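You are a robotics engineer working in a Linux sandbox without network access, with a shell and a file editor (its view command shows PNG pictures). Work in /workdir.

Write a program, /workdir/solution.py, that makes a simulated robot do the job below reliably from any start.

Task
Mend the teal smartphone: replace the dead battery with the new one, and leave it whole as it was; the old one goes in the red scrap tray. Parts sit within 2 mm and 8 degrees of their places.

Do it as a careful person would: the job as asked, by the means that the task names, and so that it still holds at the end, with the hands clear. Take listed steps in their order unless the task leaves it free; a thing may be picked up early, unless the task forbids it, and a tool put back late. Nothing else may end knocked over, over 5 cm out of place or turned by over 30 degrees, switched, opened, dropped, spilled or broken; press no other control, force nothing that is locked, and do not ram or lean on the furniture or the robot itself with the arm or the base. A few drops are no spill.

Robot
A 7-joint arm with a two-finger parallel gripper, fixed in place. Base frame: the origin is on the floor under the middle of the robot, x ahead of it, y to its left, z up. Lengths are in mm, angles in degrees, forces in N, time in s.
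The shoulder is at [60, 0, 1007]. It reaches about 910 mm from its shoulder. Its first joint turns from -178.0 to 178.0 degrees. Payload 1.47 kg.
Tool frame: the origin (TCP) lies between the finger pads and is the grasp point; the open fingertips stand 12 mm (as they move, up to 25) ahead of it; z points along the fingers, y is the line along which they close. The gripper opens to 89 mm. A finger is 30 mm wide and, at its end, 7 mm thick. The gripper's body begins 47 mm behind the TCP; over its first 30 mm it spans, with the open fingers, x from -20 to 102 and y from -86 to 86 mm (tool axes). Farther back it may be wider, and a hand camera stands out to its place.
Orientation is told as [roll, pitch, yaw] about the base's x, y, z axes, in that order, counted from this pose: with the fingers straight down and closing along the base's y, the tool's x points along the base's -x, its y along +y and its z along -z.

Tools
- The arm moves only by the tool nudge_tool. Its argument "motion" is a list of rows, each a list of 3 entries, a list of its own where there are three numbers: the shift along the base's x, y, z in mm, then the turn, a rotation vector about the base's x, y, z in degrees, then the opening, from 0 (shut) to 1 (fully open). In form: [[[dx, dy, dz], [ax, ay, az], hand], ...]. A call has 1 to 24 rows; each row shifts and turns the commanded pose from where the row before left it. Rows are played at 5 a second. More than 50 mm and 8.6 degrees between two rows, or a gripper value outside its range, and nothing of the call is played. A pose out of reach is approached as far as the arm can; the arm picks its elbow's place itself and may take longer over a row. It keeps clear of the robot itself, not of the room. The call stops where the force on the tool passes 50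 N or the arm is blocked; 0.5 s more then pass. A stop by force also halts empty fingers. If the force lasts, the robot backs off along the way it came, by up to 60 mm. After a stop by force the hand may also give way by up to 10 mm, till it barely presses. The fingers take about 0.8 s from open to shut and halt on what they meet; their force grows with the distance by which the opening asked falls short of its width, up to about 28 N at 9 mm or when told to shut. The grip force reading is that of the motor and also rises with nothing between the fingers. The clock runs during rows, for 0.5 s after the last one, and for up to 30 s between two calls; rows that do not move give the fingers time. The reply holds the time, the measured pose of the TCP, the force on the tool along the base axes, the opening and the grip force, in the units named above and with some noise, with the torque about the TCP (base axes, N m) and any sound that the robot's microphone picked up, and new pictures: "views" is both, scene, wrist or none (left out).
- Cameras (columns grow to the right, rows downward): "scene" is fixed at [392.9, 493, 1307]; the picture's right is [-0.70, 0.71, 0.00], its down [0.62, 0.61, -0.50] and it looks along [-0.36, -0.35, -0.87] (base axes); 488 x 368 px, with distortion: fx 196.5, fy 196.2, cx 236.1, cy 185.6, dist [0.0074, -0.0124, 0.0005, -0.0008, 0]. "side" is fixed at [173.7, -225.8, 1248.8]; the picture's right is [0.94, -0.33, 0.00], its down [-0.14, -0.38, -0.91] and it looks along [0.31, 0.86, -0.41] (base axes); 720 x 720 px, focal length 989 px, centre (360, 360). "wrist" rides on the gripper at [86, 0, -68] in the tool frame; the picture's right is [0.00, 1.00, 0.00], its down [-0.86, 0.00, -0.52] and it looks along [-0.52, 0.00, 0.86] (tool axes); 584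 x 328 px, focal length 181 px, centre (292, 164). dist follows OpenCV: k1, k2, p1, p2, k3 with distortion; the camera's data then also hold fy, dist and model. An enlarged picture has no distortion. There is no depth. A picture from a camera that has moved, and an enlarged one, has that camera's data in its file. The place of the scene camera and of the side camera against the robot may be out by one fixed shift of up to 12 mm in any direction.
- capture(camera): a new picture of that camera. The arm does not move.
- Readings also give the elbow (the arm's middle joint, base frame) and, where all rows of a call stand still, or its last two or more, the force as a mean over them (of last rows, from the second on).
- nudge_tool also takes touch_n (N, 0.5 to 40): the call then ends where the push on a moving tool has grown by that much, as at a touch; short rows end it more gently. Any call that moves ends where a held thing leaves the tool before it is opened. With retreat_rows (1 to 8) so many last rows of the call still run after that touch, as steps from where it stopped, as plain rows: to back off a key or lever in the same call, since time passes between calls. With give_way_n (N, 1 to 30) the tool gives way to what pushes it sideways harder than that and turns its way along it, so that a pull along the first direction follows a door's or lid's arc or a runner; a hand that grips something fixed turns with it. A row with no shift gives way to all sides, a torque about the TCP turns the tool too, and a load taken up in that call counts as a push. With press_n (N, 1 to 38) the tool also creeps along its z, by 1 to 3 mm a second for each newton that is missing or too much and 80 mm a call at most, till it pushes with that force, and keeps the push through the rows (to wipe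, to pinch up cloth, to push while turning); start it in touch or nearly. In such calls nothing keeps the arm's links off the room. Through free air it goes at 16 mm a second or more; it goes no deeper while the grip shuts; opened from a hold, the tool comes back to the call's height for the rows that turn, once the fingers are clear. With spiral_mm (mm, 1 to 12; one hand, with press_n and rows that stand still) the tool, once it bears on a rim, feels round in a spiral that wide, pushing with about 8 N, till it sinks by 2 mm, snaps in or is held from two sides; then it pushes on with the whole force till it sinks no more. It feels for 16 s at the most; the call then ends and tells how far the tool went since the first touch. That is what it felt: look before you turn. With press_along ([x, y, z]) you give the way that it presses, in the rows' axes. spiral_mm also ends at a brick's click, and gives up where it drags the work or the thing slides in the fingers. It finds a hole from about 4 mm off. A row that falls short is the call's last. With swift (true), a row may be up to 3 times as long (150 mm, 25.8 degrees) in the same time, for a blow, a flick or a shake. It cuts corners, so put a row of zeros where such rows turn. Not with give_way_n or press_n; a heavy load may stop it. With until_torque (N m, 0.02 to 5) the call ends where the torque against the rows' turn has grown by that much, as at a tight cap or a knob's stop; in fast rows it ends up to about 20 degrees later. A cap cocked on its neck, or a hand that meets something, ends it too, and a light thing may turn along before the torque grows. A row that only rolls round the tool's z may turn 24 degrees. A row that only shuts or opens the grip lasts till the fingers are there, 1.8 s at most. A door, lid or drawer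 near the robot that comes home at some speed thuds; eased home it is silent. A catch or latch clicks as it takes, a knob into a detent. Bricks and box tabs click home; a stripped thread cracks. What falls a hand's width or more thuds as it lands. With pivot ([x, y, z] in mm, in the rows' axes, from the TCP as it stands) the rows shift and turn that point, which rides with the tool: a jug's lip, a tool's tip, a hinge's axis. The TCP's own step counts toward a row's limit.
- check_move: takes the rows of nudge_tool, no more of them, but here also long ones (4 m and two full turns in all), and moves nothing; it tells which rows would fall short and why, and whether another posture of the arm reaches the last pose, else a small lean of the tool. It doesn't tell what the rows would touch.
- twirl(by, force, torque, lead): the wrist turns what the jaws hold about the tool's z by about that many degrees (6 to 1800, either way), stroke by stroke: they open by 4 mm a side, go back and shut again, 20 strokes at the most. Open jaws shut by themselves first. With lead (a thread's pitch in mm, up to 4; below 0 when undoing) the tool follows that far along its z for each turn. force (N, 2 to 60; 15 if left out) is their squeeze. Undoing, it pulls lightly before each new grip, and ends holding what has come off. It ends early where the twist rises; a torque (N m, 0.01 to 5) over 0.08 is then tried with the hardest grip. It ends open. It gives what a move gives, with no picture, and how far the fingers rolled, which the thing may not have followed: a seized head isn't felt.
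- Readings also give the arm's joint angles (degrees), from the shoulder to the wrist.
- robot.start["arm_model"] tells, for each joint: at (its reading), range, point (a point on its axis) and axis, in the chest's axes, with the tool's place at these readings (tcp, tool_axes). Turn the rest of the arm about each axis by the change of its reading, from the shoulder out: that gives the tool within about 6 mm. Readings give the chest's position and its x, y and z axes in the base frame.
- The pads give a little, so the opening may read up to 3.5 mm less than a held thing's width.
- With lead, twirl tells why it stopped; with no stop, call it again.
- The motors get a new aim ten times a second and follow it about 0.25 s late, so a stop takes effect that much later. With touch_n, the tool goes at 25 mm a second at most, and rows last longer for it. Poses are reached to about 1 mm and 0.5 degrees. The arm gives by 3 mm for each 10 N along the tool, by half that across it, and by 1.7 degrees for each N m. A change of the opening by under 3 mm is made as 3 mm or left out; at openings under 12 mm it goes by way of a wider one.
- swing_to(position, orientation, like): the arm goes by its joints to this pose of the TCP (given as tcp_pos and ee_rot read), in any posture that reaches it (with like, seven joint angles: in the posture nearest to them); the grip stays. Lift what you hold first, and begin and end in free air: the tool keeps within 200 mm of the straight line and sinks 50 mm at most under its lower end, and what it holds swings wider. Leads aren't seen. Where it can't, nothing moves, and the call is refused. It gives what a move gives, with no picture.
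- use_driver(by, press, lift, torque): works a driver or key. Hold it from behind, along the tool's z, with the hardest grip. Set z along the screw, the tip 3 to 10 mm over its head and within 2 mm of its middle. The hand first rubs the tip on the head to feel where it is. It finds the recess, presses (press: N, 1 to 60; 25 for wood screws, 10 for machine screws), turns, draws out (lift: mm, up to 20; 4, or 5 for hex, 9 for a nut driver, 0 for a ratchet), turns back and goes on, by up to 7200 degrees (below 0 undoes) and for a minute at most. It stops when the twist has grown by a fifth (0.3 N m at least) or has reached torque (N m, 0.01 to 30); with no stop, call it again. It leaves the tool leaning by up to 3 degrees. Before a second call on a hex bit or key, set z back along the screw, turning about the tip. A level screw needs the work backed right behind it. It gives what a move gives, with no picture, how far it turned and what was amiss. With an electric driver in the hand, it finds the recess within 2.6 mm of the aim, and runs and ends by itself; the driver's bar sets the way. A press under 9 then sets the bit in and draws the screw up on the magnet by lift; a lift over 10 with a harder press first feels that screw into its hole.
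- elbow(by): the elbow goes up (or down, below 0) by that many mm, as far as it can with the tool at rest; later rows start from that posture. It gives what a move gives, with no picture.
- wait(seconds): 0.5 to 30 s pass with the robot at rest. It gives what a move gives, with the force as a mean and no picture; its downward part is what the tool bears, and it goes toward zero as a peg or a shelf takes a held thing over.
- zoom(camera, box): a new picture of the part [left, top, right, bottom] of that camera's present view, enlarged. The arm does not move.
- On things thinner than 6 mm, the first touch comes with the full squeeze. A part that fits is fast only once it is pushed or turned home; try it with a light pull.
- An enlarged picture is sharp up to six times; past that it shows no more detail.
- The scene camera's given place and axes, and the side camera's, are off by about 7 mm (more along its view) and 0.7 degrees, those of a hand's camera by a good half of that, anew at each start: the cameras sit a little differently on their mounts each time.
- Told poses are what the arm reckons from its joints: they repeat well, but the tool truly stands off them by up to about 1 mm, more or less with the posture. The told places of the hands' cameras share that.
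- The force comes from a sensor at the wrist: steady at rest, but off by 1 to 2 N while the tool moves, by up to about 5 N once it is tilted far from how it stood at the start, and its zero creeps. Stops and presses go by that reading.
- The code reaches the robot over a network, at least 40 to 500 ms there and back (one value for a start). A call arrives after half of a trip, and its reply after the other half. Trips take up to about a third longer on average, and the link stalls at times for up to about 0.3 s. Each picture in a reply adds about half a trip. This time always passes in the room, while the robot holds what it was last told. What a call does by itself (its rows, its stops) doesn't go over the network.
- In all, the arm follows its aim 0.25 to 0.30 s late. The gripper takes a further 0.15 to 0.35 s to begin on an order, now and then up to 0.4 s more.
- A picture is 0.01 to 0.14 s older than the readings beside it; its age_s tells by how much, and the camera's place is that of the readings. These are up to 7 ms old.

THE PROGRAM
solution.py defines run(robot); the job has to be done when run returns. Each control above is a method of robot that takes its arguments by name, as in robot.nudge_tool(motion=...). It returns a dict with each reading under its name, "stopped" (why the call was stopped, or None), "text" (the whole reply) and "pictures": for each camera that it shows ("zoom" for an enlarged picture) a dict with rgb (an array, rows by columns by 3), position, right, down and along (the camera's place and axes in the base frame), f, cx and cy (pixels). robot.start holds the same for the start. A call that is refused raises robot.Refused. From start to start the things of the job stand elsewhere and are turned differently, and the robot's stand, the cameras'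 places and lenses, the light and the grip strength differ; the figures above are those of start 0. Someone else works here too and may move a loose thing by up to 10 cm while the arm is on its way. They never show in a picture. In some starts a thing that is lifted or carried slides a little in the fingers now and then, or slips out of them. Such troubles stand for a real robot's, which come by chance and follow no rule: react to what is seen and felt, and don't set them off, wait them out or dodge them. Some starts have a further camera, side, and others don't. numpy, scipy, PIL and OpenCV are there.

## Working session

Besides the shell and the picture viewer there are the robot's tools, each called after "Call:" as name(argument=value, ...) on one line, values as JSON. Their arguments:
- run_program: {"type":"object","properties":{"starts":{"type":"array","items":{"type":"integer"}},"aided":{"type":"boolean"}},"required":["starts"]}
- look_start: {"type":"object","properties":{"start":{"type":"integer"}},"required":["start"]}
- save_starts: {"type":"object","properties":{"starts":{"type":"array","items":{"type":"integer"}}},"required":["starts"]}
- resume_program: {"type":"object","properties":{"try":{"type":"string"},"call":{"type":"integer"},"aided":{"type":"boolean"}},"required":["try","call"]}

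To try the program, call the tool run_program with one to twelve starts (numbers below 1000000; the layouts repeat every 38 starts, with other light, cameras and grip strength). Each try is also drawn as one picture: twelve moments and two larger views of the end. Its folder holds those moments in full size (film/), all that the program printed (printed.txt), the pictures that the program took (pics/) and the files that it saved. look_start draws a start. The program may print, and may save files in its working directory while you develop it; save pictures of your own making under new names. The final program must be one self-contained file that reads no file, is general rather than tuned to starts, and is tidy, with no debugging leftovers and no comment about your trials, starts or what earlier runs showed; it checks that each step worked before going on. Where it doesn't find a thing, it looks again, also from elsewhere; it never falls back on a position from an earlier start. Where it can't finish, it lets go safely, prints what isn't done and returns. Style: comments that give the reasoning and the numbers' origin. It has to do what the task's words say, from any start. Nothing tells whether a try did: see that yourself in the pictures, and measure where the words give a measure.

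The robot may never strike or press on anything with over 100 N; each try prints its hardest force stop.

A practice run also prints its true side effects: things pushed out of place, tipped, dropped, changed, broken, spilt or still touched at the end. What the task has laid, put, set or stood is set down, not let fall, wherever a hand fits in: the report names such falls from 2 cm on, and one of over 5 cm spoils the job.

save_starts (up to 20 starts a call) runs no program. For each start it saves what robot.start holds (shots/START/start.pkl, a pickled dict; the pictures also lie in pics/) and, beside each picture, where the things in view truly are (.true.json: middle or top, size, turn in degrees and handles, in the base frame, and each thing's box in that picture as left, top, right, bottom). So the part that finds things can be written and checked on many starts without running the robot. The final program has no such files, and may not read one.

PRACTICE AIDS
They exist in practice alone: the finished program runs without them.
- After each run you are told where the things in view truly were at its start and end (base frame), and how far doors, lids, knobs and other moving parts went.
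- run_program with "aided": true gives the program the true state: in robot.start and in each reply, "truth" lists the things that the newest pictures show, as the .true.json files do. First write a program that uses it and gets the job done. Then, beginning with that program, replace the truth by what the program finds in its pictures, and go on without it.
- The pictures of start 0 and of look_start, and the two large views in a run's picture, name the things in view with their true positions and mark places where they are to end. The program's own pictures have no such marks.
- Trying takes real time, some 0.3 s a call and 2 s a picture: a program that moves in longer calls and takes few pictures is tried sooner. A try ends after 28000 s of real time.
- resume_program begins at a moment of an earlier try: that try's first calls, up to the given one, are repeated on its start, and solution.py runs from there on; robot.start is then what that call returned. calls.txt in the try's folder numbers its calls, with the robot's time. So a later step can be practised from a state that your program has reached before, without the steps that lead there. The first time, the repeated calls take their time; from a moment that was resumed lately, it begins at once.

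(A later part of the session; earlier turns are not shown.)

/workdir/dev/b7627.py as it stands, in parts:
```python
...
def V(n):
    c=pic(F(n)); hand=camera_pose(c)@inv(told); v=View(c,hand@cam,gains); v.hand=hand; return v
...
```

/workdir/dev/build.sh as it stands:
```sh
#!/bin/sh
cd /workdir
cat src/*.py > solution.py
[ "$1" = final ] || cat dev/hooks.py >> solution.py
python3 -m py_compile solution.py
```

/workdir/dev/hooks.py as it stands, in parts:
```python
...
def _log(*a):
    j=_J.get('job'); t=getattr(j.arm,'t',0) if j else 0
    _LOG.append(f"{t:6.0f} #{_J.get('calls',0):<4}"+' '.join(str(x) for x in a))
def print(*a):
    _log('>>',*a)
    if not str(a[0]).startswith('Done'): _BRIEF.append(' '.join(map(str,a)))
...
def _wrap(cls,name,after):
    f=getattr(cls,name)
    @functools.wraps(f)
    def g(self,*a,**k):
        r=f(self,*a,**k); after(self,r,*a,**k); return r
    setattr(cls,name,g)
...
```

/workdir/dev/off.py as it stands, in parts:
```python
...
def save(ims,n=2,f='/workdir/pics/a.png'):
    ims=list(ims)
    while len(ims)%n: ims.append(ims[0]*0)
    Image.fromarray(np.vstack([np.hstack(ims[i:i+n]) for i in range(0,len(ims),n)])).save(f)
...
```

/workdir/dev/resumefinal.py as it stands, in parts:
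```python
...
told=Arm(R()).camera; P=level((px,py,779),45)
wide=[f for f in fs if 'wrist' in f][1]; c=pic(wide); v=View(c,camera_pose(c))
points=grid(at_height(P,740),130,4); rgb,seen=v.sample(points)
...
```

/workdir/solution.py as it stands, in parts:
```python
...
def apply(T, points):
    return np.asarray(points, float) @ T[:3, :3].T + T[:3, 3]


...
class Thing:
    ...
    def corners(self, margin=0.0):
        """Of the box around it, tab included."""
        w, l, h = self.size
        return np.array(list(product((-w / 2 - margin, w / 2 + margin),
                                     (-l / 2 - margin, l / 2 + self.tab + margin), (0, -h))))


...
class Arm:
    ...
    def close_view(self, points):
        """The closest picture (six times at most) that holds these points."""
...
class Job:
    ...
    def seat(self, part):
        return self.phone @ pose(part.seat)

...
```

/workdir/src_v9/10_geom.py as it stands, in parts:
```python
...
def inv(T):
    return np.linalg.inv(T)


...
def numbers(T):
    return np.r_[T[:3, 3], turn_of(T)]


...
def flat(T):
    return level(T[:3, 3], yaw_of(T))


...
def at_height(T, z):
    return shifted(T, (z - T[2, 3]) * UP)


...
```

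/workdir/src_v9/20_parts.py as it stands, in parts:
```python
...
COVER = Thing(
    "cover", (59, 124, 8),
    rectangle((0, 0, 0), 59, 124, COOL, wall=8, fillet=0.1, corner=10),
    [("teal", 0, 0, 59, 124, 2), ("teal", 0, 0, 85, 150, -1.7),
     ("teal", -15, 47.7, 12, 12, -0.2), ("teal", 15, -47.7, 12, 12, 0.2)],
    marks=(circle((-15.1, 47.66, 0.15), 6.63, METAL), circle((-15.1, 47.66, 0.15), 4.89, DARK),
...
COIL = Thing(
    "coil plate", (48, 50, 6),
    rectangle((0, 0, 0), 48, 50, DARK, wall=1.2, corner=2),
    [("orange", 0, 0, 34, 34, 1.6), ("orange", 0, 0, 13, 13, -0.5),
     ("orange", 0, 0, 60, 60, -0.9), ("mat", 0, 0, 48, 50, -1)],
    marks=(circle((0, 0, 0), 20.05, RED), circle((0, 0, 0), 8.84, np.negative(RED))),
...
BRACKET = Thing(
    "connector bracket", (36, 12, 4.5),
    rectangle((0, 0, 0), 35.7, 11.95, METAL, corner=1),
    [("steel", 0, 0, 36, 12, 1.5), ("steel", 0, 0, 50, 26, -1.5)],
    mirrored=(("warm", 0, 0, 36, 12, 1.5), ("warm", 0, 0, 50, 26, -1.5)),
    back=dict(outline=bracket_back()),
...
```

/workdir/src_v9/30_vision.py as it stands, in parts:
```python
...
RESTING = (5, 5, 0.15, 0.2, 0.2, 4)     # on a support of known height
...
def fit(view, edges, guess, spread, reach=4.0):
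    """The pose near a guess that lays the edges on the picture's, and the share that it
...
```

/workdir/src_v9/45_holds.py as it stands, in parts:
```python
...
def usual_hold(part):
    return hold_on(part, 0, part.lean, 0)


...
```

```bash
cd /workdir && cat dev/hooks.py; cat src/40_arm.py
```

```text
# ===================== development hooks =====================
import functools, sys, time, pickle
np.set_printoptions(precision=2, suppress=True, linewidth=200)
_LOG=[]; _J={}; _BRIEF=[]
_print=print
def _log(*a):
    j=_J.get('job'); t=getattr(j.arm,'t',0) if j else 0
    _LOG.append(f"{t:6.0f} #{_J.get('calls',0):<4}"+' '.join(str(x) for x in a))
def print(*a):
    _log('>>',*a)
    if not str(a[0]).startswith('Done'): _BRIEF.append(' '.join(map(str,a)))
def _rel(T):
    j=_J['job']
    if T is None: return None
    return numbers(T) if j.phone is None else numbers(inv(j.phone)@T)
def _tr(p):
    t=_J.get('truth',{}).get({'cover':'smartphone cover'}.get(p.name,p.name)); j=_J['job']
    return '' if not t else f"T{apply(inv(j.phone),t['centre']).round().astype(int).tolist()} y{wrap(t['yaw']-45):.0f} t{t.get('tilt',0)}"
class _Proxy:
    def __init__(s,r): s._r=r; s.start=r.start; s.Refused=r.Refused
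    def __getattr__(s,n):
        f=getattr(s._r,n)
        def g(**k):
            r=f(**k); _J['calls']=_J.get('calls',0)+1
            if 't' in r: _J['job'].arm.t=r['t']
            if 'elbow' in r: _J.setdefault('joints',[]).append(f"{_J['calls']} {n} {r['tcp_pos']} {r['ee_rot']} {r['joint angles']} {r['elbow']}")
            if r.get('heard'): _log('heard',r['heard'])
            if r.get('stopped') and 'as was asked' not in str(r['stopped']): _log('STOP',r['stopped'])
            if 'out of reach' in r.get('text',''): _log('REACH',[l for l in r['text'].split('\n') if 'out of reach' in l][0][:300],r['joint angles'],r['tcp_pos'],r['ee_rot'])
            if r.get('truth'):
                t=r['truth']; t=t.get('things',t) if isinstance(t,dict) else t
                for x in t: _J.setdefault('truth',{})[x['name']]=x
            return r
        return g
def _wrap(cls,name,after):
    f=getattr(cls,name)
    @functools.wraps(f)
    def g(self,*a,**k):
        r=f(self,*a,**k); after(self,r,*a,**k); return r
    setattr(cls,name,g)
_fit=fit
def fit(view,edges,guess,spread,reach=4.0):
    T,q=_fit(view,edges,guess,spread,reach); _J.setdefault('q',[]).append(round(float(q),2)); return T,q
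def _q():
    q=_J.get('q',[]); _J['q']=[]; return q if len(q)<4 else (q[0],max(q),len(q),q[-1])
_VIEWS=[]
def _keep(arm,v,*a): _VIEWS.append((_J['calls'],arm.hand.copy(),v.pose.copy(),arm.gains.copy()))
_wrap(Arm,'close_view',_keep); _wrap(Arm,'wide_view',_keep)
_wrap(Job,'spot_phone',lambda j,r,v:_log('spot',None if r is None else numbers(r),_q()))
_wrap(Job,'find_phone',lambda j,r:_log('gains',j.arm.gains))
_wrap(Job,'calibrate',lambda j,r:_log('calib',numbers(j.phone),'cam',numbers(inv(pose((0,86,68),(148.85,0,0)))@j.arm.camera),_q()))
_wrap(Job,'touch',lambda j,r,T,d:_log('touch',round(r-T[2,3],2),'F',j.arm.force-j.arm.tare))
_wrap(Job,'sight',lambda j,r,p,g:_log('sight',p.name,*(['none at',_rel(g)[:3].round()] if r is None else [_rel(r[0]).round(1),'q%.2f m%.2f'%(r[1],j.merit(p,r)),'DOWN'*(r.look is not p)]),'n',len(_J.pop('q',[])),_tr(p)))
_wrap(Job,'measure',lambda j,r,p,l,g:_log('measure',p.name,_rel(r[0]).round(1),'q%.2f'%r[1],'n',len(_J.pop('q',[])),_tr(p)))
_wrap(Job,'see_tray',lambda j,r,*a:(r or _q()) and r and _log('tray',r,_rel(j.tray),_q()))
_wrap(Job,'free_spot',lambda j,r,p,*a:_log('spot for',p.name,_rel(r)))
_wrap(Job,'see_grip',lambda j,r,p:_log('grip',p.name,numbers(j.hold.hand@j.grip),_q(),j.arm.gap))
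_wrap(Job,'take',lambda j,r,p:_log('picked',p.name,numbers(j.hold.hand@j.grip),j.arm.gap))
_wrap(Job,'choose_hold',lambda j,r,p:r.cost and _log('HOLD',p.name,'turn',r.turn,numbers(spin(-r.turn)@r.hand)[[1,3]].round(),'cost %.1f'%r.cost,'slope %.0f'%slope_of(j.places[p]@r.hand)))
_wrap(Job,'straddle',lambda j,r,p,h,g:h.cost and _log('straddle',numbers(inv(g)@j.arm.hand),'F',j.arm.force))
_wrap(Arm,'set_gap',lambda a,r,g:sys._getframe(2).f_code.co_name=='pinch' and _log('  shut',g,a.gap,a.force))
_wrap(Job,'see_board',lambda j,r:_log('board',_rel(r),_q()))
_wrap(Job,'release',lambda j,r:_log('released'))
_wrap(Arm,'settle',lambda a,r,g,t:_log('  settle',numbers(inv(g)@a.hand),'F',a.force))
_play=Arm.play
def _p(self,steps,**o):
    r=_play(self,steps,**o)
    if sys._getframe(1).f_code.co_name=='push':
        j=_J['job']; _log('    push',_rel(self.hand@j.grip if self.held else self.hand)[[0,1,2,5]],'F',(self.force-self.tare)@j.phone[:3,:3])
    if sys._getframe(1).f_code.co_name=='settle' and _J.get('verbose'):
        _log('    st',numbers(inv(sys._getframe(1).f_locals['goal'])@self.hand))
    return r
Arm.play=_p
_J['verbose']=False
_ls=least_squares
def least_squares(f,x,**k):
    r=_ls(f,x,**k); _log('ba max',abs(r.fun).max().round(1),'rms',r.fun.std().round(2),r.fun.round(1) if _J.get('verbose') else ''); return r
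_init=Job.__init__
def _i(self,robot): _J['job']=self; _init(self,robot)
Job.__init__=_i
_run=run
def run(robot):
    t0=time.process_time()
    try: _run(_Proxy(robot))
    finally:
        open('log.txt','w').write('\n'.join(_LOG)+'\n'); open('joints.txt','w').write('\n'.join(_J['joints'])+'\n'); pickle.dump(_VIEWS,open('views.pkl','wb'))
        _print(' | '.join(b.split('): ')[-1] for b,c in zip(_BRIEF,['']+_BRIEF) if b!=c and not(c.startswith('[drop') and 'slipped' in b))[:900],'cpu %.0f'%(time.process_time()-t0))
if hasattr(Job,'drag'):
    _mv=Arm.move
    def _m(self,goal,step=40.0,rest=1,**o):
        if 'press_n' in o: _log('DRAG from',_rel(self.hand).round(1),'to',_rel(goal)[:3].round(1),'F',self.force)
        r=_mv(self,goal,step,rest,**o)
        if 'press_n' in o: _log('DRAG end',_rel(self.hand).round(1),'F',self.force,r)
        return r
    Arm.move=_m
if hasattr(Job,'brush'):
    _fl=Arm.feel
    def _f(self,goal,step):
        r=_fl(self,goal,step)
        if sys._getframe(1).f_code.co_name=='brush': _log('  brush to',_rel(goal).round(1),'at',_rel(self.hand)[:3].round(1),'touch',r,'F',self.force)
        return r
    Arm.feel=_f
    _wrap(Job,'brush',lambda j,r,p,T:_log('BRUSHED',_rel(T)[:3].round()))
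_sg=Job.sight
def _s(self,*a):
    if getattr(self.arm,'t',0)>_J.setdefault('t0',getattr(self.arm,'t',0))+1700: raise RuntimeError('practice time cut')
    return _sg(self,*a)
Job.sight=_s
# --------------------------------------------------------------------------
# The arm. The "hand" is the tool's frame turned so that it reads like a part:
# origin at the TCP, x along the jaws' travel, y toward the camera, z up.
# --------------------------------------------------------------------------

FULL_GAP = 88.9             # finger_gap with the jaws fully open
FINGER_HALF_WIDTH = 15
FINGER_PLAY = 4.5           # between each open finger and the part: over twice what a pose is off
SHOULDER = (60, 0, 0)       # from the chest, by the data sheet
FARTHEST = 910              # of the TCP from the shoulder, by the data sheet
WRIST = 247                 # by the arm's model, the wrist is this far behind the TCP
WRIST_OFFSET = 76           # and this far beside the tool's axis
REACH = 640                 # of the wrist from the shoulder; the arm is stretched at 649 mm
NEUTRAL = 455               # with the hand this far out and high up, the upper arm stands upright
SLIDING_FORCE = 6           # twice what a part without clips needs to slide into its seat
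STILL = (np.zeros(3), np.zeros(3))


class Setback(Exception):
    """A step has not worked. It may be tried again."""


def finger_reach(gap):
    """How far the fingertips stand ahead of the TCP. The fingers swing on 55 mm
    links, which gives the data sheet's 12 mm when open and 25 mm when shut."""
    return math.sqrt(55 ** 2 - (gap / 2 - 9) ** 2) - 29.7


@lru_cache
def hand_points(gap):
    """Points on the outside of the hand, from the data sheet and pictures of it: fingertips,
    the fingers' thin ends and thick parts, then links, body, camera and wrist."""
    side, tip = gap / 2, -finger_reach(gap)
    right = [*product(side + np.array([0, 3.5, 7]), range(-15, 16, 5), [tip]),
             *product(side + np.array([0, 7]), (-15, 15), tip + np.array([4, 8])),
             *product(side + np.array([0, 7, 14]), (-15, 0, 15),
                      tip + np.array([12, 16, 20, 25, 32, 40])),
             (side + 48, 0, 55), (50, -22, 45), (50, 32, 45), (18, -58, 80), (15, 102, 65),
             *product([50], (-50, 50), (200, 290))]
    return np.vstack([right, np.multiply(right, (-1, 1, 1))])


class Arm:
    """Moves, touches and pictures, with the robot's last readings."""

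    def __init__(self, robot):
        self.robot = robot
        self.snapped = False
        self.note(robot.start)
        self.opening = min(1.0, self.gap / FULL_GAP)
        self.held, self.width = None, 0     # the part in the fingers and its width between them
        self.fallen = set()                 # parts that may have come to lie any way
        self.tare = self.force
        self.shoulder = np.add(robot.start["chest position"], SHOULDER)
        self.lens = robot.start["pictures"]["wrist"]
        self.picture_size = np.array(self.lens["rgb"].shape[1::-1])
        self.camera = inv(self.hand) @ camera_pose(self.lens)   # on the hand; calibrated later
        self.gains = np.ones(3)                                 # white balance

    def note(self, reply):
        tool = pose(reply["tcp_pos"])
        tool[:3, :3] = Rotation.from_euler("xyz", reply["ee_rot"], degrees=True).as_matrix()
        self.hand = tool @ spin(90)
        self.gap = reply["finger_gap"]
        self.force = np.array(reply.get("mean force", reply["wrist_force"]))
        self.joints = np.array(reply["joint angles"])
        self.snapped |= "snap" in str(reply.get("heard"))

    def play(self, steps, **options):
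        """Plays (shift, turn) steps, 24 to a call. False if the arm was stopped on the way."""
        rows = [[list(map(float, d)), list(map(float, w)), self.opening] for d, w in steps]
        for first in range(0, len(rows), 24):
            reply = self.robot.nudge_tool(motion=rows[first:first + 24], **options)
            self.note(reply)
            if self.held and (not self.fits(self.width) or "left the tool" in reply["text"]):
                self.fallen.add(self.held)
                self.set_gap(self.width + 2 * FINGER_PLAY)      # it may still hang by a corner
                raise Setback("it slipped out of the fingers")
            if "out of reach" in reply["text"]:
                raise Setback("the arm does not reach that far")
            if reply["stopped"]:
                return False
        return True

    def fits(self, width):
        """Whether the jaws stand at this width. The pads give by up to 3.5 mm."""
        return -4 < self.gap - width < 2.5

    def bearing(self, T):
        x, y = T[:2, 3] - self.shoulder[:2]
        return math.degrees(math.atan2(y, x))

    def out(self, bearing, distance, z):
        """The point at this bearing and level distance from the shoulder, and at this height."""
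        return apply(level((*self.shoulder[:2], z), bearing), (distance, 0, 0))

    def distance(self, points):
        return np.linalg.norm(points[..., :2] - self.shoulder[:2], axis=-1)

    def last_joint(self, hand):
        """About the angle of the last joint with the hand at a pose."""
        return wrap(self.bearing(hand) - yaw_of(hand) - 90)

    def overreach(self, hand, shifts=0):
        """How far the wrist is beyond its reach with the hand at a pose, or at shifts of it."""
        x, y, z = np.moveaxis(apply(inv(hand), self.shoulder - shifts), -1, 0)
        return np.hypot(np.hypot(x, y) - WRIST_OFFSET, z - WRIST) - REACH

    def reaches(self, hand):
        """The wrist cannot lean the hand outward by over 40 degrees, and past a slope of 62
        its housing would come down to the things on the bench. Near its own column the arm
        has to fold up and may change its posture."""
        outward = (inv(spin(self.bearing(hand))) @ hand)[0, 2]
        return (self.overreach(hand) < 0 and self.distance(apply(hand, WRIST * UP)) > 230
                and abs(self.last_joint(hand)) < 150
                and outward < math.sin(math.radians(40)) and slope_of(hand) < 62)

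    def path(self, goal, step):
        """Poses on the straight way to a goal, up to this step and 8 degrees apart (8.6 are
        allowed). It turns the way round that keeps the last joint in its range."""
        start = self.hand
        yaw = wrap(yaw_of(goal) - yaw_of(start))
        roll = self.joints[6] + wrap(self.bearing(goal) - self.bearing(start)) - yaw
        yaw += roll - wrap(roll)
        lean = turn_of(inv(spin(yaw) @ start) @ goal)
        way = goal[:3, 3] - start[:3, 3]
        n = math.ceil(max(np.linalg.norm(way) / step, (abs(yaw) + np.linalg.norm(lean)) / 8, 1))
        return [level(start[:3, 3] + k * way, k * yaw) @ pose(turn=turn_of(start))
                @ pose(turn=k * lean) for k in np.linspace(0, 1, n + 1)]

    def move(self, goal, step=40.0, rest=1, **options):
        """A straight move, with so many still rows at its end."""
        steps = [((b - a)[:3, 3], turn_of(b @ inv(a))) for a, b in pairwise(self.path(goal, step))]
        return self.play(steps + [STILL] * rest, **options)

    def go(self, goal, step=40.0):
        """A move through free air, to the pose or as near to it as is within reach. A turn that
        would swing the wrist out of reach on the way is made that much nearer the robot."""
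        inward = apply(spin(self.bearing(goal @ pose(WRIST * UP))), (-1, 0, 0))
        way = [shifted(goal, max(self.overreach(goal), 0) * inward)]
        beyond = [self.overreach(hand) for hand in self.path(way[0], step)]
        if max(beyond) > max(beyond[0], beyond[-1], 0) + 2:
            way = [shifted(hand, max(beyond) * inward) for hand in (self.hand, *way)] + way
        if not all(self.move(hand, step) for hand in way):
            raise Setback("the arm was stopped on its way")

    def untwist(self):
        """Brings the elbow back over the line from shoulder to hand. It wanders as the hand
        turns, and from far out it may whip round when the hand nears the robot. Each swing
        takes back 30 degrees at most, which keeps the (upright) hand within about 10 mm."""
        for _ in range(6):
            q = self.joints
            if abs(q[2]) < 10:
                return
            upright = (self.bearing(self.hand), q[1] * math.cos(math.radians(q[2])), 0, q[3], 0,
                       q[5], self.last_joint(self.hand))
            like = q + (upright - q) * min(1, 30 / abs(q[2]))
            tool = Rotation.from_matrix((self.hand @ spin(-90))[:3, :3])
            try:
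                self.note(self.robot.swing_to(
                    position=self.hand[:3, 3].tolist(), like=like.tolist(),
                    orientation=tool.as_euler("xyz", degrees=True).tolist()))
            except self.robot.Refused:
                return

    def rise(self, z, step=40.0):
        if self.hand[2, 3] < z - 2:
            self.go(at_height(self.hand, z), step)

    def feel(self, goal, step):
        """Moves toward a goal in steps of this size; True if it meets something first. The
        force reading wavers by 1 to 2 N in motion, so a touch counts when it comes twice."""
        for _ in range(8):
            before = self.hand[:3, 3]
            if self.move(goal, step, rest=0, touch_n=2.5):
                return False
            if np.linalg.norm(self.hand[:3, 3] - before) < 1:
                break
            step = 1
        return True

    def settle(self, goal, tolerance):
        """Homes in on a pose. The joints move in steps that are up to 1 mm at the hand,
        so correcting the whole error at once would overshoot."""
        for _ in range(6):
            error, turn = goal[:3, 3] - self.hand[:3, 3], turn_of(goal @ inv(self.hand))
            if (abs(error) <= tolerance).all() and np.linalg.norm(turn) < 0.3:
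                return
            self.play([(0.65 * error, 0.65 * turn)])

    def push(self, force, lowest, highest):
        """Pushes down with up to this force, until a clip snaps or the TCP is at its lowest,
        but only lightly above the highest. Returns the height reached, with the load taken off.

        The arm gives 3 mm per 10 N along the tool and 1.5 mm across it. Following most of
        the side force lets a part slide down its chamfers and leaves it unstrained."""

        def step(load, dz):
            self.play([((*0.12 * load[:2], dz), np.zeros(3)), STILL, STILL])

        self.snapped = False
        for _ in range(40):
            load = self.force - self.tare
            limit = force if self.hand[2, 3] < highest else SLIDING_FORCE
            if load[2] >= limit or self.snapped or self.hand[2, 3] <= lowest:
                break
            step(load, -np.clip((limit - load[2]) / 4, 1, 2) if load[2] > 3 else -1)
        height = self.hand[2, 3]
        for _ in range(20):
            load = self.force - self.tare
            if load[2] < 2.5:
                break
            step(load, np.clip(load[2] / 3.5, 1, 5))
        return height

    def zero_force(self):
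        self.play([STILL] * 2)
        self.tare = self.force

    def set_gap(self, gap):
        self.held = None
        self.opening = float(np.clip(gap / FULL_GAP, 0, 1))
        self.play([STILL] * 2)

    def wide_view(self):
        picture = self.robot.capture(camera="wrist")["pictures"]["wrist"]
        return View(picture, self.hand @ self.camera, self.gains)

    def pixels(self, hand, points):
        """Where these points are in the wide picture with the hand at a pose."""
        p = apply(inv(hand @ self.camera), points)
        q = p[..., :2] / np.maximum(p[..., 2:], 1) * self.lens["f"]
        return q + (self.lens["cx"], self.lens["cy"])

    def sees(self, hand, point):
        """Whether a point is in the picture by 30 pixels: 25 mm on the mat from hovering height."""
        q = self.pixels(hand, point)
        return (q > 30).all() and (q < self.picture_size - 30).all()

    def close_view(self, points):
        """The closest picture (six times at most) that holds these points."""
        size = self.picture_size
        q = np.clip(self.pixels(self.hand, points), 0, size)
        half = size * np.clip((np.ptp(q, axis=0) / size).max(), 1 / 6, 1) / 2
        middle = np.clip((q.min(0) + q.max(0)) / 2, half, size - half)
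        box = [int(round(b)) for b in (*(middle - half), *(middle + half))]
        picture = self.robot.zoom(camera="wrist", box=box)["pictures"]["zoom"]
        return View(picture, self.hand @ self.camera, self.gains)
```

```bash
cd /workdir && python3 - <<'E'
__name__='x'
exec(open('dev/b7627.py').read())
for n,p in ((81,COVER),(120,COIL),(295,BRACKET)):
    v=V(n); g=at_height(flat(v.hand@inv(usual_hold(p).hand)),740+p.size[2])
    T,q=fit(v,p.edges,g,RESTING,4); print(p.name,numbers(T),q)
E
sed -e "s/\[2:7\]/[5:10]/; s/if 'wrist' in f\]\[1\]/if 'wrist' in f][2]/" dev/resumefinal.py > dev/resume7627.py
```

```text
22 1.0
25 0.9603174603174603
27 0.9126984126984127
30 0.9047619047619048
32 0.9126984126984127
[ -0.52  -5.12  -8.1   -0.19   0.29  -0.14 389.05 615.08  44.87] 1.9487480384126314 [0.87 0.89 0.83]
cover [321.93 434.28 748.11  -0.19  -0.1   44.8 ] 0.8968253968253969
coil plate [347.29 521.95 745.98   0.09   0.04  44.89] 0.9105691056910569
connector bracket [422.75 689.26 744.5    0.01  -0.   -45.23] 1.0
```

```bash
cd /workdir && python3 dev/resume7627.py 85 7627 389,615 7 1 '{COVER:(321.9,434.3,748,44.8),COIL:(347.3,522,746,44.9),BRACKET:(422.75,689.3,744.5,-45.2)}' && cat >> solution.py <<'E'
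TRIES=1
AIMS=AIMS[:2]
E
tail -25 solution.py | cut -c1-200
```

```text
/workdir/runs/085_start7627/pics/022_zoom.png 1.0
/workdir/runs/085_start7627/pics/025_zoom.png 0.9603174603174603
/workdir/runs/085_start7627/pics/027_zoom.png 0.9126984126984127
/workdir/runs/085_start7627/pics/030_zoom.png 0.9047619047619048
/workdir/runs/085_start7627/pics/032_zoom.png 0.9126984126984127
[ -0.52  -5.12  -8.1   -0.19   0.29  -0.14 389.05 615.08  44.87] 1.9487480384126314 [0.87 0.89 0.83]
def _s(self,*a):
    if getattr(self.arm,'t',0)>_J.setdefault('t0',getattr(self.arm,'t',0))+1700: raise RuntimeError('practice time cut')
    return _sg(self,*a)
Job.sight=_s

_run0=run
def run(robot):
    st=dict(robot.wait(seconds=0.5)); st['pictures']=robot.capture(camera='wrist')['pictures']; st.setdefault('chest position',[0,0,1006.8])
    class R:
        start=st; Refused=robot.Refused
        def __getattr__(s,n): return getattr(robot,n)
    _i0=Job.__init__
    def i(j,rb):
        _i0(j,rb); j.phone=np.array([[0.7086683572045004, -0.7055417489398301, 0.0, 389.0539346870605], [0.7055417489398301, 0.7086683572045004, 0.0, 615.0826381192306], [0.0, 0.0, 0.9999999999999999,
        j.places={p:j.seat(p) for p in (COVER,COIL,BRACKET,DEAD_BATTERY,NEW_BATTERY)}
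        for p,x in {COVER:(321.9,434.3,748,44.8),COIL:(347.3,522,746,44.9),BRACKET:(422.75,689.3,744.5,-45.2)}.items(): j.places[p]=level(x[:3],x[3])
    Job.__init__=i
    _p0=Job.persist; c=[-1]
    def p(j,what,*a):
        c[0]+=1
        return _p0(j,what,*a) if 7<=c[0]<8 or what=='stand clear' else True
    Job.persist=p
    _run0(R())
TRIES=1
AIMS=AIMS[:2]
```

Call:
resume_program(try="085_start7627", call=248, aided=true)

```text
start 7627: the program ran to its end; ended at 499 s after 82 calls; force stops 0; side effects: none; picture: runs/087_start7627/film.png
truly, at the start (base frame, mm): new battery middle [429.0, 456.0, 754.0], turned 50.0 degrees; smartphone cover middle [389.0, 615.0, 775.0], turned 45.0 degrees; red scrap tray top [237.0, 548.0, 744.0], turned 45.0 degrees; door lever middle [-236.0, 573.0, 1021.0], turned to -0.0 degrees (shut 0.0, open 40.0); door middle [-440.0, 369.0, 999.0], turned to 0.0 degrees (shut 0.0, open 100.0); scrap tray middle [237.0, 548.0, 752.0], turned 45.0 degrees
truly, at the end (base frame, mm): new battery middle [393.0, 611.0, 773.0], turned 45.0 degrees; coil plate middle [347.0, 522.0, 743.0], turned 45.0 degrees; connector bracket middle [422.0, 690.0, 742.0], turned -45.0 degrees; smartphone cover middle [322.0, 434.0, 744.0], turned 45.0 degrees; dead battery middle [238.0, 549.0, 746.0], turned -45.0 degrees; red scrap tray top [237.0, 548.0, 744.0], turned 45.0 degrees; scrap tray middle [237.0, 548.0, 752.0], turned 45.0 degrees; smartphone leaflet middle [162.0, 771.0, 873.0], turned 48.0 degrees; battery rest middle [434.0, 451.0, 746.0], turned 50.0 degrees; polishing cloth middle [617.0, 866.0, 758.0], its own corners [[673.0, 854.0, 741.0], [660.0, 933.0, 751.0], [490.0, 861.0, 741.0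], [632.0, 805.0, 741.0]], 24% lying open
truly, parts that move: door lever turns from 0 (shut) to 40 (open) degrees: -0 at the start, -0 to -0 on the way, -0 at the end; door turns from 0 (shut) to 100 (open) degrees: 0 at the start, 0 to 0 on the way, 0 at the end
it does not go down into its seat | Not done: refit the connector bracket; refit the coil plate; refit the cover; see that the dead battery is still in the tray cpu 4
```

```bash
cd /workdir && cp src_v9/final_solution.py.txt solution.py && cat runs/087_start7627/log.txt | cut -c1-200
```

```text
   392 #6   tray True [-155.82   59.66  -13.99    0.      0.01   -0.3 ] (1.0, 1.0, 4, 0.26)
   397 #8   measure connector bracket [ 76.1  30.1 -34.5   0.   -0.  -90.2] q1.00 n 2 T[77, 31, -37] y-90 t0
   407 #15    settle [-0.56  0.39  0.61 -0.11  0.27 -0.05] F [-0.2 -1.3  0.1]
   409 #16    settle [ 0.42  0.62 -0.68 -0.21  0.17 -0.05] F [-0.2 -1.3 -0.1]
   410 #17    shut 37 36.7 [-0.26 -1.31 -0.18]
   412 #18    shut 0 36.1 [-0.28 -1.31 -0.14]
   413 #19  picked connector bracket [-0.44 -0.83  0.17  0.11  0.35 -0.04] 36.1
   420 #23  board [ 0.13  0.32  0.17  0.01 -0.    0.03] [0.79]
   420 #24  grip connector bracket [-0.02  0.17  0.18 -0.15  0.37  0.13] (0.66, 0.84, 31, 0.21) 35.6
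   428 #30    settle [-0.13  0.45  0.24  0.14 -0.11  0.09] F [ 0.5 -1.4 -0.4]
   447 #45  board [ 0.35 -0.34  0.12  0.01 -0.   -0.02] [0.79]
   447 #46  grip connector bracket [ 0.08  0.15  0.11 -0.09  0.36  0.05] (0.76, 0.84, 31, 0.16) 36.1
   456 #53    settle [ 0.07 -0.72 -0.14  0.2   0.36 -0.1 ] F [ 1.3 -1.  -0.2]
   469 #63  >> Setback (refit the connector bracket): it does not go down into its seat
   469 #63  >> Not done: refit the connector bracket; refit the coil plate; refit the cover; see that the dead battery is still in the tray
   469 #63  spot for connector bracket [ 76.   28.  -34.5  -0.   -0.  -90. ]
   476 #67  grip connector bracket [ 0.1   0.1   0.11 -0.09  0.37  0.1 ] (0.63, 0.68, 31, 0.0) 35.6
   486 #72  released
   493 #77  measure connector bracket [ 75.6  28.7 -34.5   0.   -0.  -90. ] q1.00 n 2 T[76, 30, -37] y-90 t0
   498 #80  >> Done: stand clear
```

```bash
cd /workdir && sed -i "s/if sys._getframe(1).f_code.co_name=='push':/if sys._getframe(1).f_code.co_name in ('push','step'):/" dev/hooks.py && python3 dev/resume7627.py 85 7627 389,615 7 1 '{COVER:(321.9,434.3,748,44.8),COIL:(347.3,522,746,44.9),BRACKET:(422.75,689.3,744.5,-45.2)}' >/dev/null && cat >> solution.py <<'E'
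TRIES=1
AIMS=AIMS[:2]
_wrap(Arm,'feel',lambda a,r,g,s:_log('  feel',r,numbers(inv(g)@a.hand),'F',a.force-a.tare))
def _pp(a,r,*x):
    _log('PUSH',r,x,a.snapped)
    a.close_view(apply(_J['job'].seat(BRACKET),BRACKET.corners(12)))
_wrap(Arm,'push',_pp)
E
```

```text
(no output)
```

Call:
resume_program(try="085_start7627", call=248, aided=true)

```text
start 7627: the program ran to its end; ended at 435 s after 36 calls; force stops 0; side effects: none; picture: runs/088_start7627/film.png
truly, at the start (base frame, mm): new battery middle [429.0, 456.0, 754.0], turned 50.0 degrees; smartphone cover middle [389.0, 615.0, 775.0], turned 45.0 degrees; red scrap tray top [237.0, 548.0, 744.0], turned 45.0 degrees; door lever middle [-236.0, 573.0, 1021.0], turned to -0.0 degrees (shut 0.0, open 40.0); door middle [-440.0, 369.0, 999.0], turned to 0.0 degrees (shut 0.0, open 100.0); scrap tray middle [237.0, 548.0, 752.0], turned 45.0 degrees
truly, at the end (base frame, mm): new battery middle [393.0, 611.0, 773.0], turned 45.0 degrees; coil plate middle [347.0, 522.0, 743.0], turned 45.0 degrees; connector bracket middle [364.0, 630.0, 777.0], turned 45.0 degrees; smartphone cover middle [322.0, 434.0, 744.0], turned 45.0 degrees; dead battery middle [238.0, 549.0, 746.0], turned -45.0 degrees; red scrap tray top [237.0, 548.0, 744.0], turned 45.0 degrees; scrap tray middle [237.0, 548.0, 752.0], turned 45.0 degrees; smartphone leaflet middle [162.0, 771.0, 873.0], turned 48.0 degrees; battery rest middle [434.0, 451.0, 746.0], turned 50.0 degrees; polishing cloth middle [617.0, 866.0, 758.0], its own corners [[673.0, 854.0, 741.0], [660.0, 933.0, 751.0], [490.0, 861.0, 741.0], [632.0, 805.0, 741.0]], 24% lying open
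truly, parts that move: door lever turns from 0 (shut) to 40 (open) degrees: -0 at the start, -0 to -0 on the way, -0 at the end; door turns from 0 (shut) to 100 (open) degrees: 0 at the start, 0 to 0 on the way, 0 at the end
it slipped out of the fingers | Not done: refit the connector bracket; refit the coil plate; refit the cover; see that the dead battery is still in the tray cpu 1
```

```bash
cd /workdir && cp src_v9/final_solution.py.txt solution.py && d=$(ls -d runs/*_start7627 | tail -1); echo $d; cat $d/log.txt | cut -c1-200; ls $d/pics | grep png
```

```text
runs/088_start7627
   392 #6   tray True [-155.55   59.5   -13.99   -0.      0.01   -0.21] (1.0, 1.0, 4, 0.26)
   397 #8   measure connector bracket [ 76.2  30.1 -34.5   0.   -0.  -90.2] q1.00 n 2 T[77, 31, -37] y-90 t0
   404 #12    feel False [-0.42 -0.7  -0.61  0.09 -0.3   0.01] F [-0.21 -1.19  0.02]
   410 #18    settle [-0.21 -0.63  0.51  0.09  0.15  0.09] F [-0.4 -1.3 -0.2]
   412 #19    feel False [-0.21 -0.17 -0.68 -0.41 -0.2  -0.34] F [ 0.09 -1.19  0.02]
   414 #21    settle [ 0.35  0.21 -0.32  0.09  0.1   0.01] F [-0.1 -1.1 -0.2]
   415 #22    shut 37 36.7 [-0.17 -1.07 -0.12]
   417 #23    shut 0 35.2 [-0.15 -1.21  0.18]
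   418 #24  picked connector bracket [-0.17 -0.38 -0.12 -0.09 -0.09 -0.06] 35.2
   425 #27  STOP stopped in row 13: the held thing left the tool; the commanded pose is now the measured one
   427 #28  >> Setback (refit the connector bracket): it slipped out of the fingers
   427 #28  >> Not done: refit the connector bracket; refit the coil plate; refit the cover; see that the dead battery is still in the tray
   434 #34  >> Done: stand clear
292_wrist.png
294_wrist.png
296_wrist.png
298_wrist.png
300_zoom.png
301_wrist.png
328_wrist.png
```

```bash
cd /workdir && python3 dev/resume7627.py 85 7627 389,615 7 1 '{COVER:(321.9,434.3,748,44.8),COIL:(347.3,522,746,44.9),BRACKET:(422.75,689.3,744.5,-45.2)}' >/dev/null && cat >> solution.py <<'E'
TRIES=2
AIMS=AIMS[:2]
_wrap(Arm,'feel',lambda a,r,g,s:_log('  feel',r,numbers(inv(g)@a.hand),'F',a.force-a.tare))
def _pp(a,r,*x):
    _log('PUSH',r,x,a.snapped)
    a.close_view(apply(_J['job'].seat(BRACKET),BRACKET.corners(12)))
_wrap(Arm,'push',_pp)
E
cp solution.py dev/dbg7627.py.txt
```

```text
(no output)
```

Call:
resume_program(try="085_start7627", call=248, aided=true)

```text
start 7627: the program ran to its end; ended at 594 s after 149 calls; force stops 0; side effects: none; picture: runs/089_start7627/film.png
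truly, at the start (base frame, mm): new battery middle [429.0, 456.0, 754.0], turned 50.0 degrees; smartphone cover middle [389.0, 615.0, 775.0], turned 45.0 degrees; red scrap tray top [237.0, 548.0, 744.0], turned 45.0 degrees; door lever middle [-236.0, 573.0, 1021.0], turned to -0.0 degrees (shut 0.0, open 40.0); door middle [-440.0, 369.0, 999.0], turned to 0.0 degrees (shut 0.0, open 100.0); scrap tray middle [237.0, 548.0, 752.0], turned 45.0 degrees
truly, at the end (base frame, mm): new battery middle [393.0, 611.0, 773.0], turned 45.0 degrees; coil plate middle [347.0, 522.0, 743.0], turned 45.0 degrees; connector bracket middle [422.0, 690.0, 742.0], turned -45.0 degrees; smartphone cover middle [322.0, 434.0, 744.0], turned 45.0 degrees; dead battery middle [238.0, 549.0, 746.0], turned -45.0 degrees; red scrap tray top [237.0, 548.0, 744.0], turned 45.0 degrees; scrap tray middle [237.0, 548.0, 752.0], turned 45.0 degrees; smartphone leaflet middle [162.0, 771.0, 873.0], turned 48.0 degrees; battery rest middle [434.0, 451.0, 746.0], turned 50.0 degrees; polishing cloth middle [617.0, 866.0, 758.0], its own corners [[673.0, 854.0, 741.0], [660.0, 933.0, 751.0], [490.0, 861.0, 741.0], [632.0, 805.0, 741.0]], 24% lying open
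truly, parts that move: door lever turns from 0 (shut) to 40 (open) degrees: -0 at the start, -0 to -0 on the way, -0 at the end; door turns from 0 (shut) to 100 (open) degrees: 0 at the start, 0 to 0 on the way, 0 at the end
it does not go down into its seat | Not done: refit the connector bracket; refit the coil plate; refit the cover; see that the dead battery is still in the tray cpu 6
```

```bash
cd /workdir && cp src_v9/final_solution.py.txt solution.py && d=$(ls -d runs/*_start7627 | tail -1); echo $d; cat $d/log.txt | cut -c1-200; ls $d/pics | grep png
```

```text
runs/089_start7627
   392 #6   tray True [-155.55   59.5   -13.99   -0.      0.01   -0.21] (1.0, 1.0, 4, 0.26)
   397 #8   measure connector bracket [ 76.6  30.  -34.5   0.   -0.  -90.3] q1.00 n 2 T[77, 31, -37] y-90 t0
   404 #12    feel False [ 0.1  -0.33 -0.01  0.09  0.2   0.01] F [ 0.19 -1.39  0.12]
   404 #12    settle [ 0.1  -0.33 -0.01  0.09  0.2   0.01] F [ 0.  -1.5  0. ]
   406 #13    feel False [ 0.17 -0.2  -0.21  0.09  0.2   0.01] F [-0.01 -1.19  0.32]
   406 #13    settle [ 0.17 -0.2  -0.21  0.09  0.2   0.01] F [-0.2 -1.3  0.2]
   407 #14    shut 37 36.7 [-0.14 -1.28  0.21]
   409 #15    shut 0 36.1 [-0.16 -1.32  0.37]
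   410 #16  picked connector bracket [-0.13  0.03  0.18 -0.09 -0.09 -0.06] 36.1
   417 #20  board [ 0.45 -0.75  0.18  0.01 -0.    0.02] [0.79]
   417 #21  grip connector bracket [ 0.04  0.55  0.2  -0.25 -0.06  0.06] [0.82] 36.1
   418 #22    feel False [ 0.48  0.55 -0.73  0.04  0.23  0.  ] F [ 0.49 -1.19 -0.28]
   424 #28    settle [0.34 0.24 0.15 0.04 0.23 0.  ] F [ 0.5 -1.3 -0.3]
   429 #31    feel True [ 0.13  1.28  1.51 -0.26  0.08  0.09] F [-0.26  0.28  0.56]
   430 #32      push [ 0.67 25.91  1.73  0.19] F [-0.26  0.23  1.83]
   432 #33      push [ 0.81 25.96  1.63  0.19] F [-0.76  0.13  3.67]
   433 #34      push [ 0.6  25.96  1.63  0.09] F [0.21 0.37 4.52]
   435 #35      push [ 0.53 25.89  1.63  0.19] F [0.08 0.35 5.61]
   436 #36      push [ 1.02 26.1   1.53  0.19] F [-1.27 -0.04  7.29]
   437 #37      push [ 0.88 26.1   1.63  0.09] F [0.65 0.6  4.65]
   439 #38      push [ 0.42 25.91  1.63  0.14] F [0.73 0.44 3.49]
   440 #39      push [ 0.38 25.91  1.63  0.19] F [-0.01  0.37  2.66]
   441 #40      push [ 0.38 25.91  1.73  0.09] F [0.42 0.52 1.03]
   441 #40  PUSH 805.7 (26, np.float64(800.5513481241721), np.float64(805.1513481241722)) False
   444 #44  board [ 0.51 -0.54  0.13  0.01  0.   -0.01] [0.74]
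   444 #45  grip connector bracket [ 0.09  0.55  0.11 -0.11 -0.05  0.11] (0.76, 0.84, 31, 0.18) 36.1
   447 #46    feel False [-0.25 -0.26 -0.55 -0.12  0.02  0.15] F [ 0.24  0.08 -0.04]
   447 #46    settle [-0.25 -0.26 -0.55 -0.12  0.02  0.15] F [ 0.8 -1.2 -0.3]
   451 #49    feel True [ 0.24  0.99  1.74 -0.12  0.02  0.15] F [-0.35 -0.11  0.7 ]
   453 #50      push [ 0.92 26.69  1.74  0.24] F [-0.45  0.21  1.97]
   454 #51      push [ 0.64 26.55  1.74  0.24] F [-0.41  0.24  3.78]
   455 #52      push [ 0.96 26.55  1.74  0.19] F [-1.3  -0.02  5.19]
   457 #53      push [ 1.   26.59  1.74  0.24] F [-0.14  0.32  5.93]
   458 #54      push [ 1.1  26.52  1.64  0.19] F [-0.79  0.11  7.19]
   459 #55      push [ 1.   26.41  1.74  0.14] F [0.51 0.57 4.8 ]
   461 #56      push [ 0.53 26.27  1.74  0.19] F [0.37 0.47 3.69]
   462 #57      push [ 0.57 26.43  1.74  0.14] F [-0.51 -0.47  2.93]
   464 #58      push [ 0.5  26.41  1.84  0.14] F [-0.3   0.23  1.22]
   464 #58  PUSH 805.9 (26, np.float64(800.6019768758824), np.float64(805.2019768758825)) False
   464 #59  >> Setback (refit the connector bracket): it does not go down into its seat
   464 #59  spot for connector bracket [ 76.   28.  -34.5  -0.   -0.  -90. ]
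   471 #63  grip connector bracket [ 0.08  0.47  0.04 -0.01 -0.07 -0.  ] (0.61, 0.66, 31, 0.0) 36.1
   474 #64    feel False [-0.52  0.6  -0.61 -0.11 -0.   -0.2 ] F [-0.85  0.09  0.3 ]
   477 #66    feel True [-0.6   2.08  3.51 -0.11 -0.   -0.2 ] F [-0.95 -0.01  1.2 ]
   480 #68  released
   487 #73  measure connector bracket [ 75.3  29.  -34.5   0.   -0.  -89.5] q1.00 n 2 T[75, 29, -37] y-89 t0
   497 #80  tray True [-155.39   59.66  -14.     -0.      0.01   -0.02] (1.0, 1.0, 6, 0.64)
   502 #82  measure connector bracket [ 75.   29.8 -34.5   0.   -0.  -89.4] q1.00 n 2 T[75, 29, -37] y-89 t0
   509 #86    feel False [-0.69  0.31 -0.27  0.38  0.07 -0.04] F [-0.85 -0.21  0.6 ]
   510 #87    settle [-0.27 -0.35 -0.01 -0.12 -0.03 -0.04] F [-0.1 -1.4 -0.1]
   512 #88    feel False [ 0.02  0.26 -0.36 -0.12 -0.03 -0.04] F [-0.85 -0.11  0.1 ]
   512 #88    settle [ 0.02  0.26 -0.36 -0.12 -0.03 -0.04] F [ 0.  -1.2 -0.3]
   513 #89    shut 37 36.7 [-0.11 -1.36 -0.28]
   515 #90    shut 0 35.6 [-0.08 -1.37  0.07]
   516 #91  picked connector bracket [-0.37 -0.42 -0.02  0.12  0.    0.05] 35.6
   523 #95  board [ 0.52 -0.38  0.21  0.02 -0.    0.  ] [0.8]
   523 #96  grip connector bracket [ 0.04  0.53 -0.15  0.1  -0.05 -0.18] (0.79, 0.79, 31, 0.13) 35.6
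   526 #97    feel False [-0.09  0.57 -0.03  0.08  0.13  0.15] F [-0.45 -0.41 -0.1 ]
   527 #98    settle [ 0.12  0.09  0.13 -0.02  0.08  0.06] F [ 0.5 -1.2 -0.4]
   531 #101   feel False [ 0.47  1.08  1.41  0.08 -0.07  0.15] F [0.45 0.43 3.03]
   532 #102     push [ 1.22 26.46  1.58  0.14] F [-1.16 -0.47  4.36]
   534 #103     push [ 1.23 26.44  1.58  0.14] F [-0.36  0.56  5.25]
   535 #104     push [ 1.23 26.39  1.48  0.04] F [-1.27 -0.55  6.69]
   537 #105     push [ 1.12 26.46  1.58  0.09] F [ 0.02 -0.09  4.28]
   538 #106     push [ 0.7  26.18  1.68  0.09] F [0.56 0.5  3.02]
   539 #107     push [ 0.62 26.28  1.68  0.19] F [-0.18  0.1   2.53]
   541 #108     push [ 0.38 26.42  1.78  0.14] F [1.75 0.97 1.07]
   541 #108 PUSH 806.0 (26, np.float64(800.9376061097022), np.float64(805.5376061097022)) False
   543 #112 board [ 0.29 -0.47  0.2   0.01 -0.   -0.06] [0.81]
   543 #113 grip connector bracket [ 0.15  0.56 -0.25  0.23 -0.05 -0.15] [0.82] 35.6
   545 #114   feel False [ 0.01 -0.52  0.27  0.11  0.08  0.24] F [-0.35 -0.07  0.23]
   551 #120   settle [-0.42 -0.3   0.37  0.11 -0.12 -0.28] F [ 0.4 -1.4 -0.1]
   554 #122   feel False [0.43 0.72 1.29 0.11 0.08 0.24] F [ 0.33 -0.31  1.55]
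   555 #123     push [ 0.91 26.87  1.38  0.18] F [-0.58 -0.44  3.33]
   557 #124     push [ 1.06 26.87  1.38  0.18] F [-1.22 -0.69  4.63]
   558 #125     push [ 1.02 26.8   1.28  0.13] F [-0.2  -0.4   5.42]
   560 #126     push [ 1.13 26.77  1.28  0.08] F [-0.78 -0.57  6.65]
   561 #127     push [ 1.02 26.8   1.38  0.13] F [ 0.52 -0.1   4.39]
   562 #128     push [ 0.53 26.72  1.38  0.13] F [0.77 0.01 3.14]
   564 #129     push [ 0.52 26.79  1.38  0.23] F [ 0.1  -0.14  2.22]
   564 #129 PUSH 805.9 (26, np.float64(801.0238061037415), np.float64(805.6238061037416)) False
   564 #130 >> Setback (refit the connector bracket): it does not go down into its seat
   564 #130 >> Not done: refit the connector bracket; refit the coil plate; refit the cover; see that the dead battery is still in the tray
   564 #130 spot for connector bracket [ 76.   28.  -34.5  -0.   -0.  -90. ]
   571 #134 grip connector bracket [ 0.15  0.53 -0.3   0.3  -0.07 -0.26] (0.63, 0.63, 31, 0.0) 35.2
   575 #135   feel False [-0.03  0.29 -0.7   0.   -0.08 -0.17] F [-0.47 -0.01  0.15]
   578 #137   feel True [0.04 1.92 3.44 0.1  0.12 0.01] F [-0.77 -0.21  0.95]
   581 #139 released
   588 #144 measure connector bracket [ 75.6  29.1 -34.5   0.   -0.  -89.8] q1.00 n 2 T[76, 30, -37] y-90 t0
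   593 #147 >> Done: stand clear
292_wrist.png
294_wrist.png
296_wrist.png
298_wrist.png
300_zoom.png
301_wrist.png
313_zoom.png
314_zoom.png
335_zoom.png
338_zoom.png
339_zoom.png
354_zoom.png
358_zoom.png
369_zoom.png
372_wrist.png
374_wrist.png
376_wrist.png
379_zoom.png
380_wrist.png
392_zoom.png
393_zoom.png
407_zoom.png
410_zoom.png
411_zoom.png
429_zoom.png
433_zoom.png
444_zoom.png
447_wrist.png
```

```bash
cd /workdir && python3 - <<'E'
from PIL import Image
import numpy as np
d='runs/089_start7627/pics/'
fs=[d+'313_zoom.png',d+'335_zoom.png',d+'407_zoom.png',d+'429_zoom.png','runs/085_start7627/pics/129_zoom.png','runs/085_start7627/pics/1481_zoom.png']
ims=[Image.open(f).convert('RGB') for f in fs]; print([i.size for i in ims])
W,H=880,494
S=Image.new('RGB',(2*W,3*H))
for k,i in enumerate(ims): S.paste(i.resize((W,H)),((k%2)*W,(k//2)*H))
S.save('pics/a.png')
E
```

```text
[(584, 328), (584, 328), (584, 328), (584, 328), (584, 328), (584, 328)]
```

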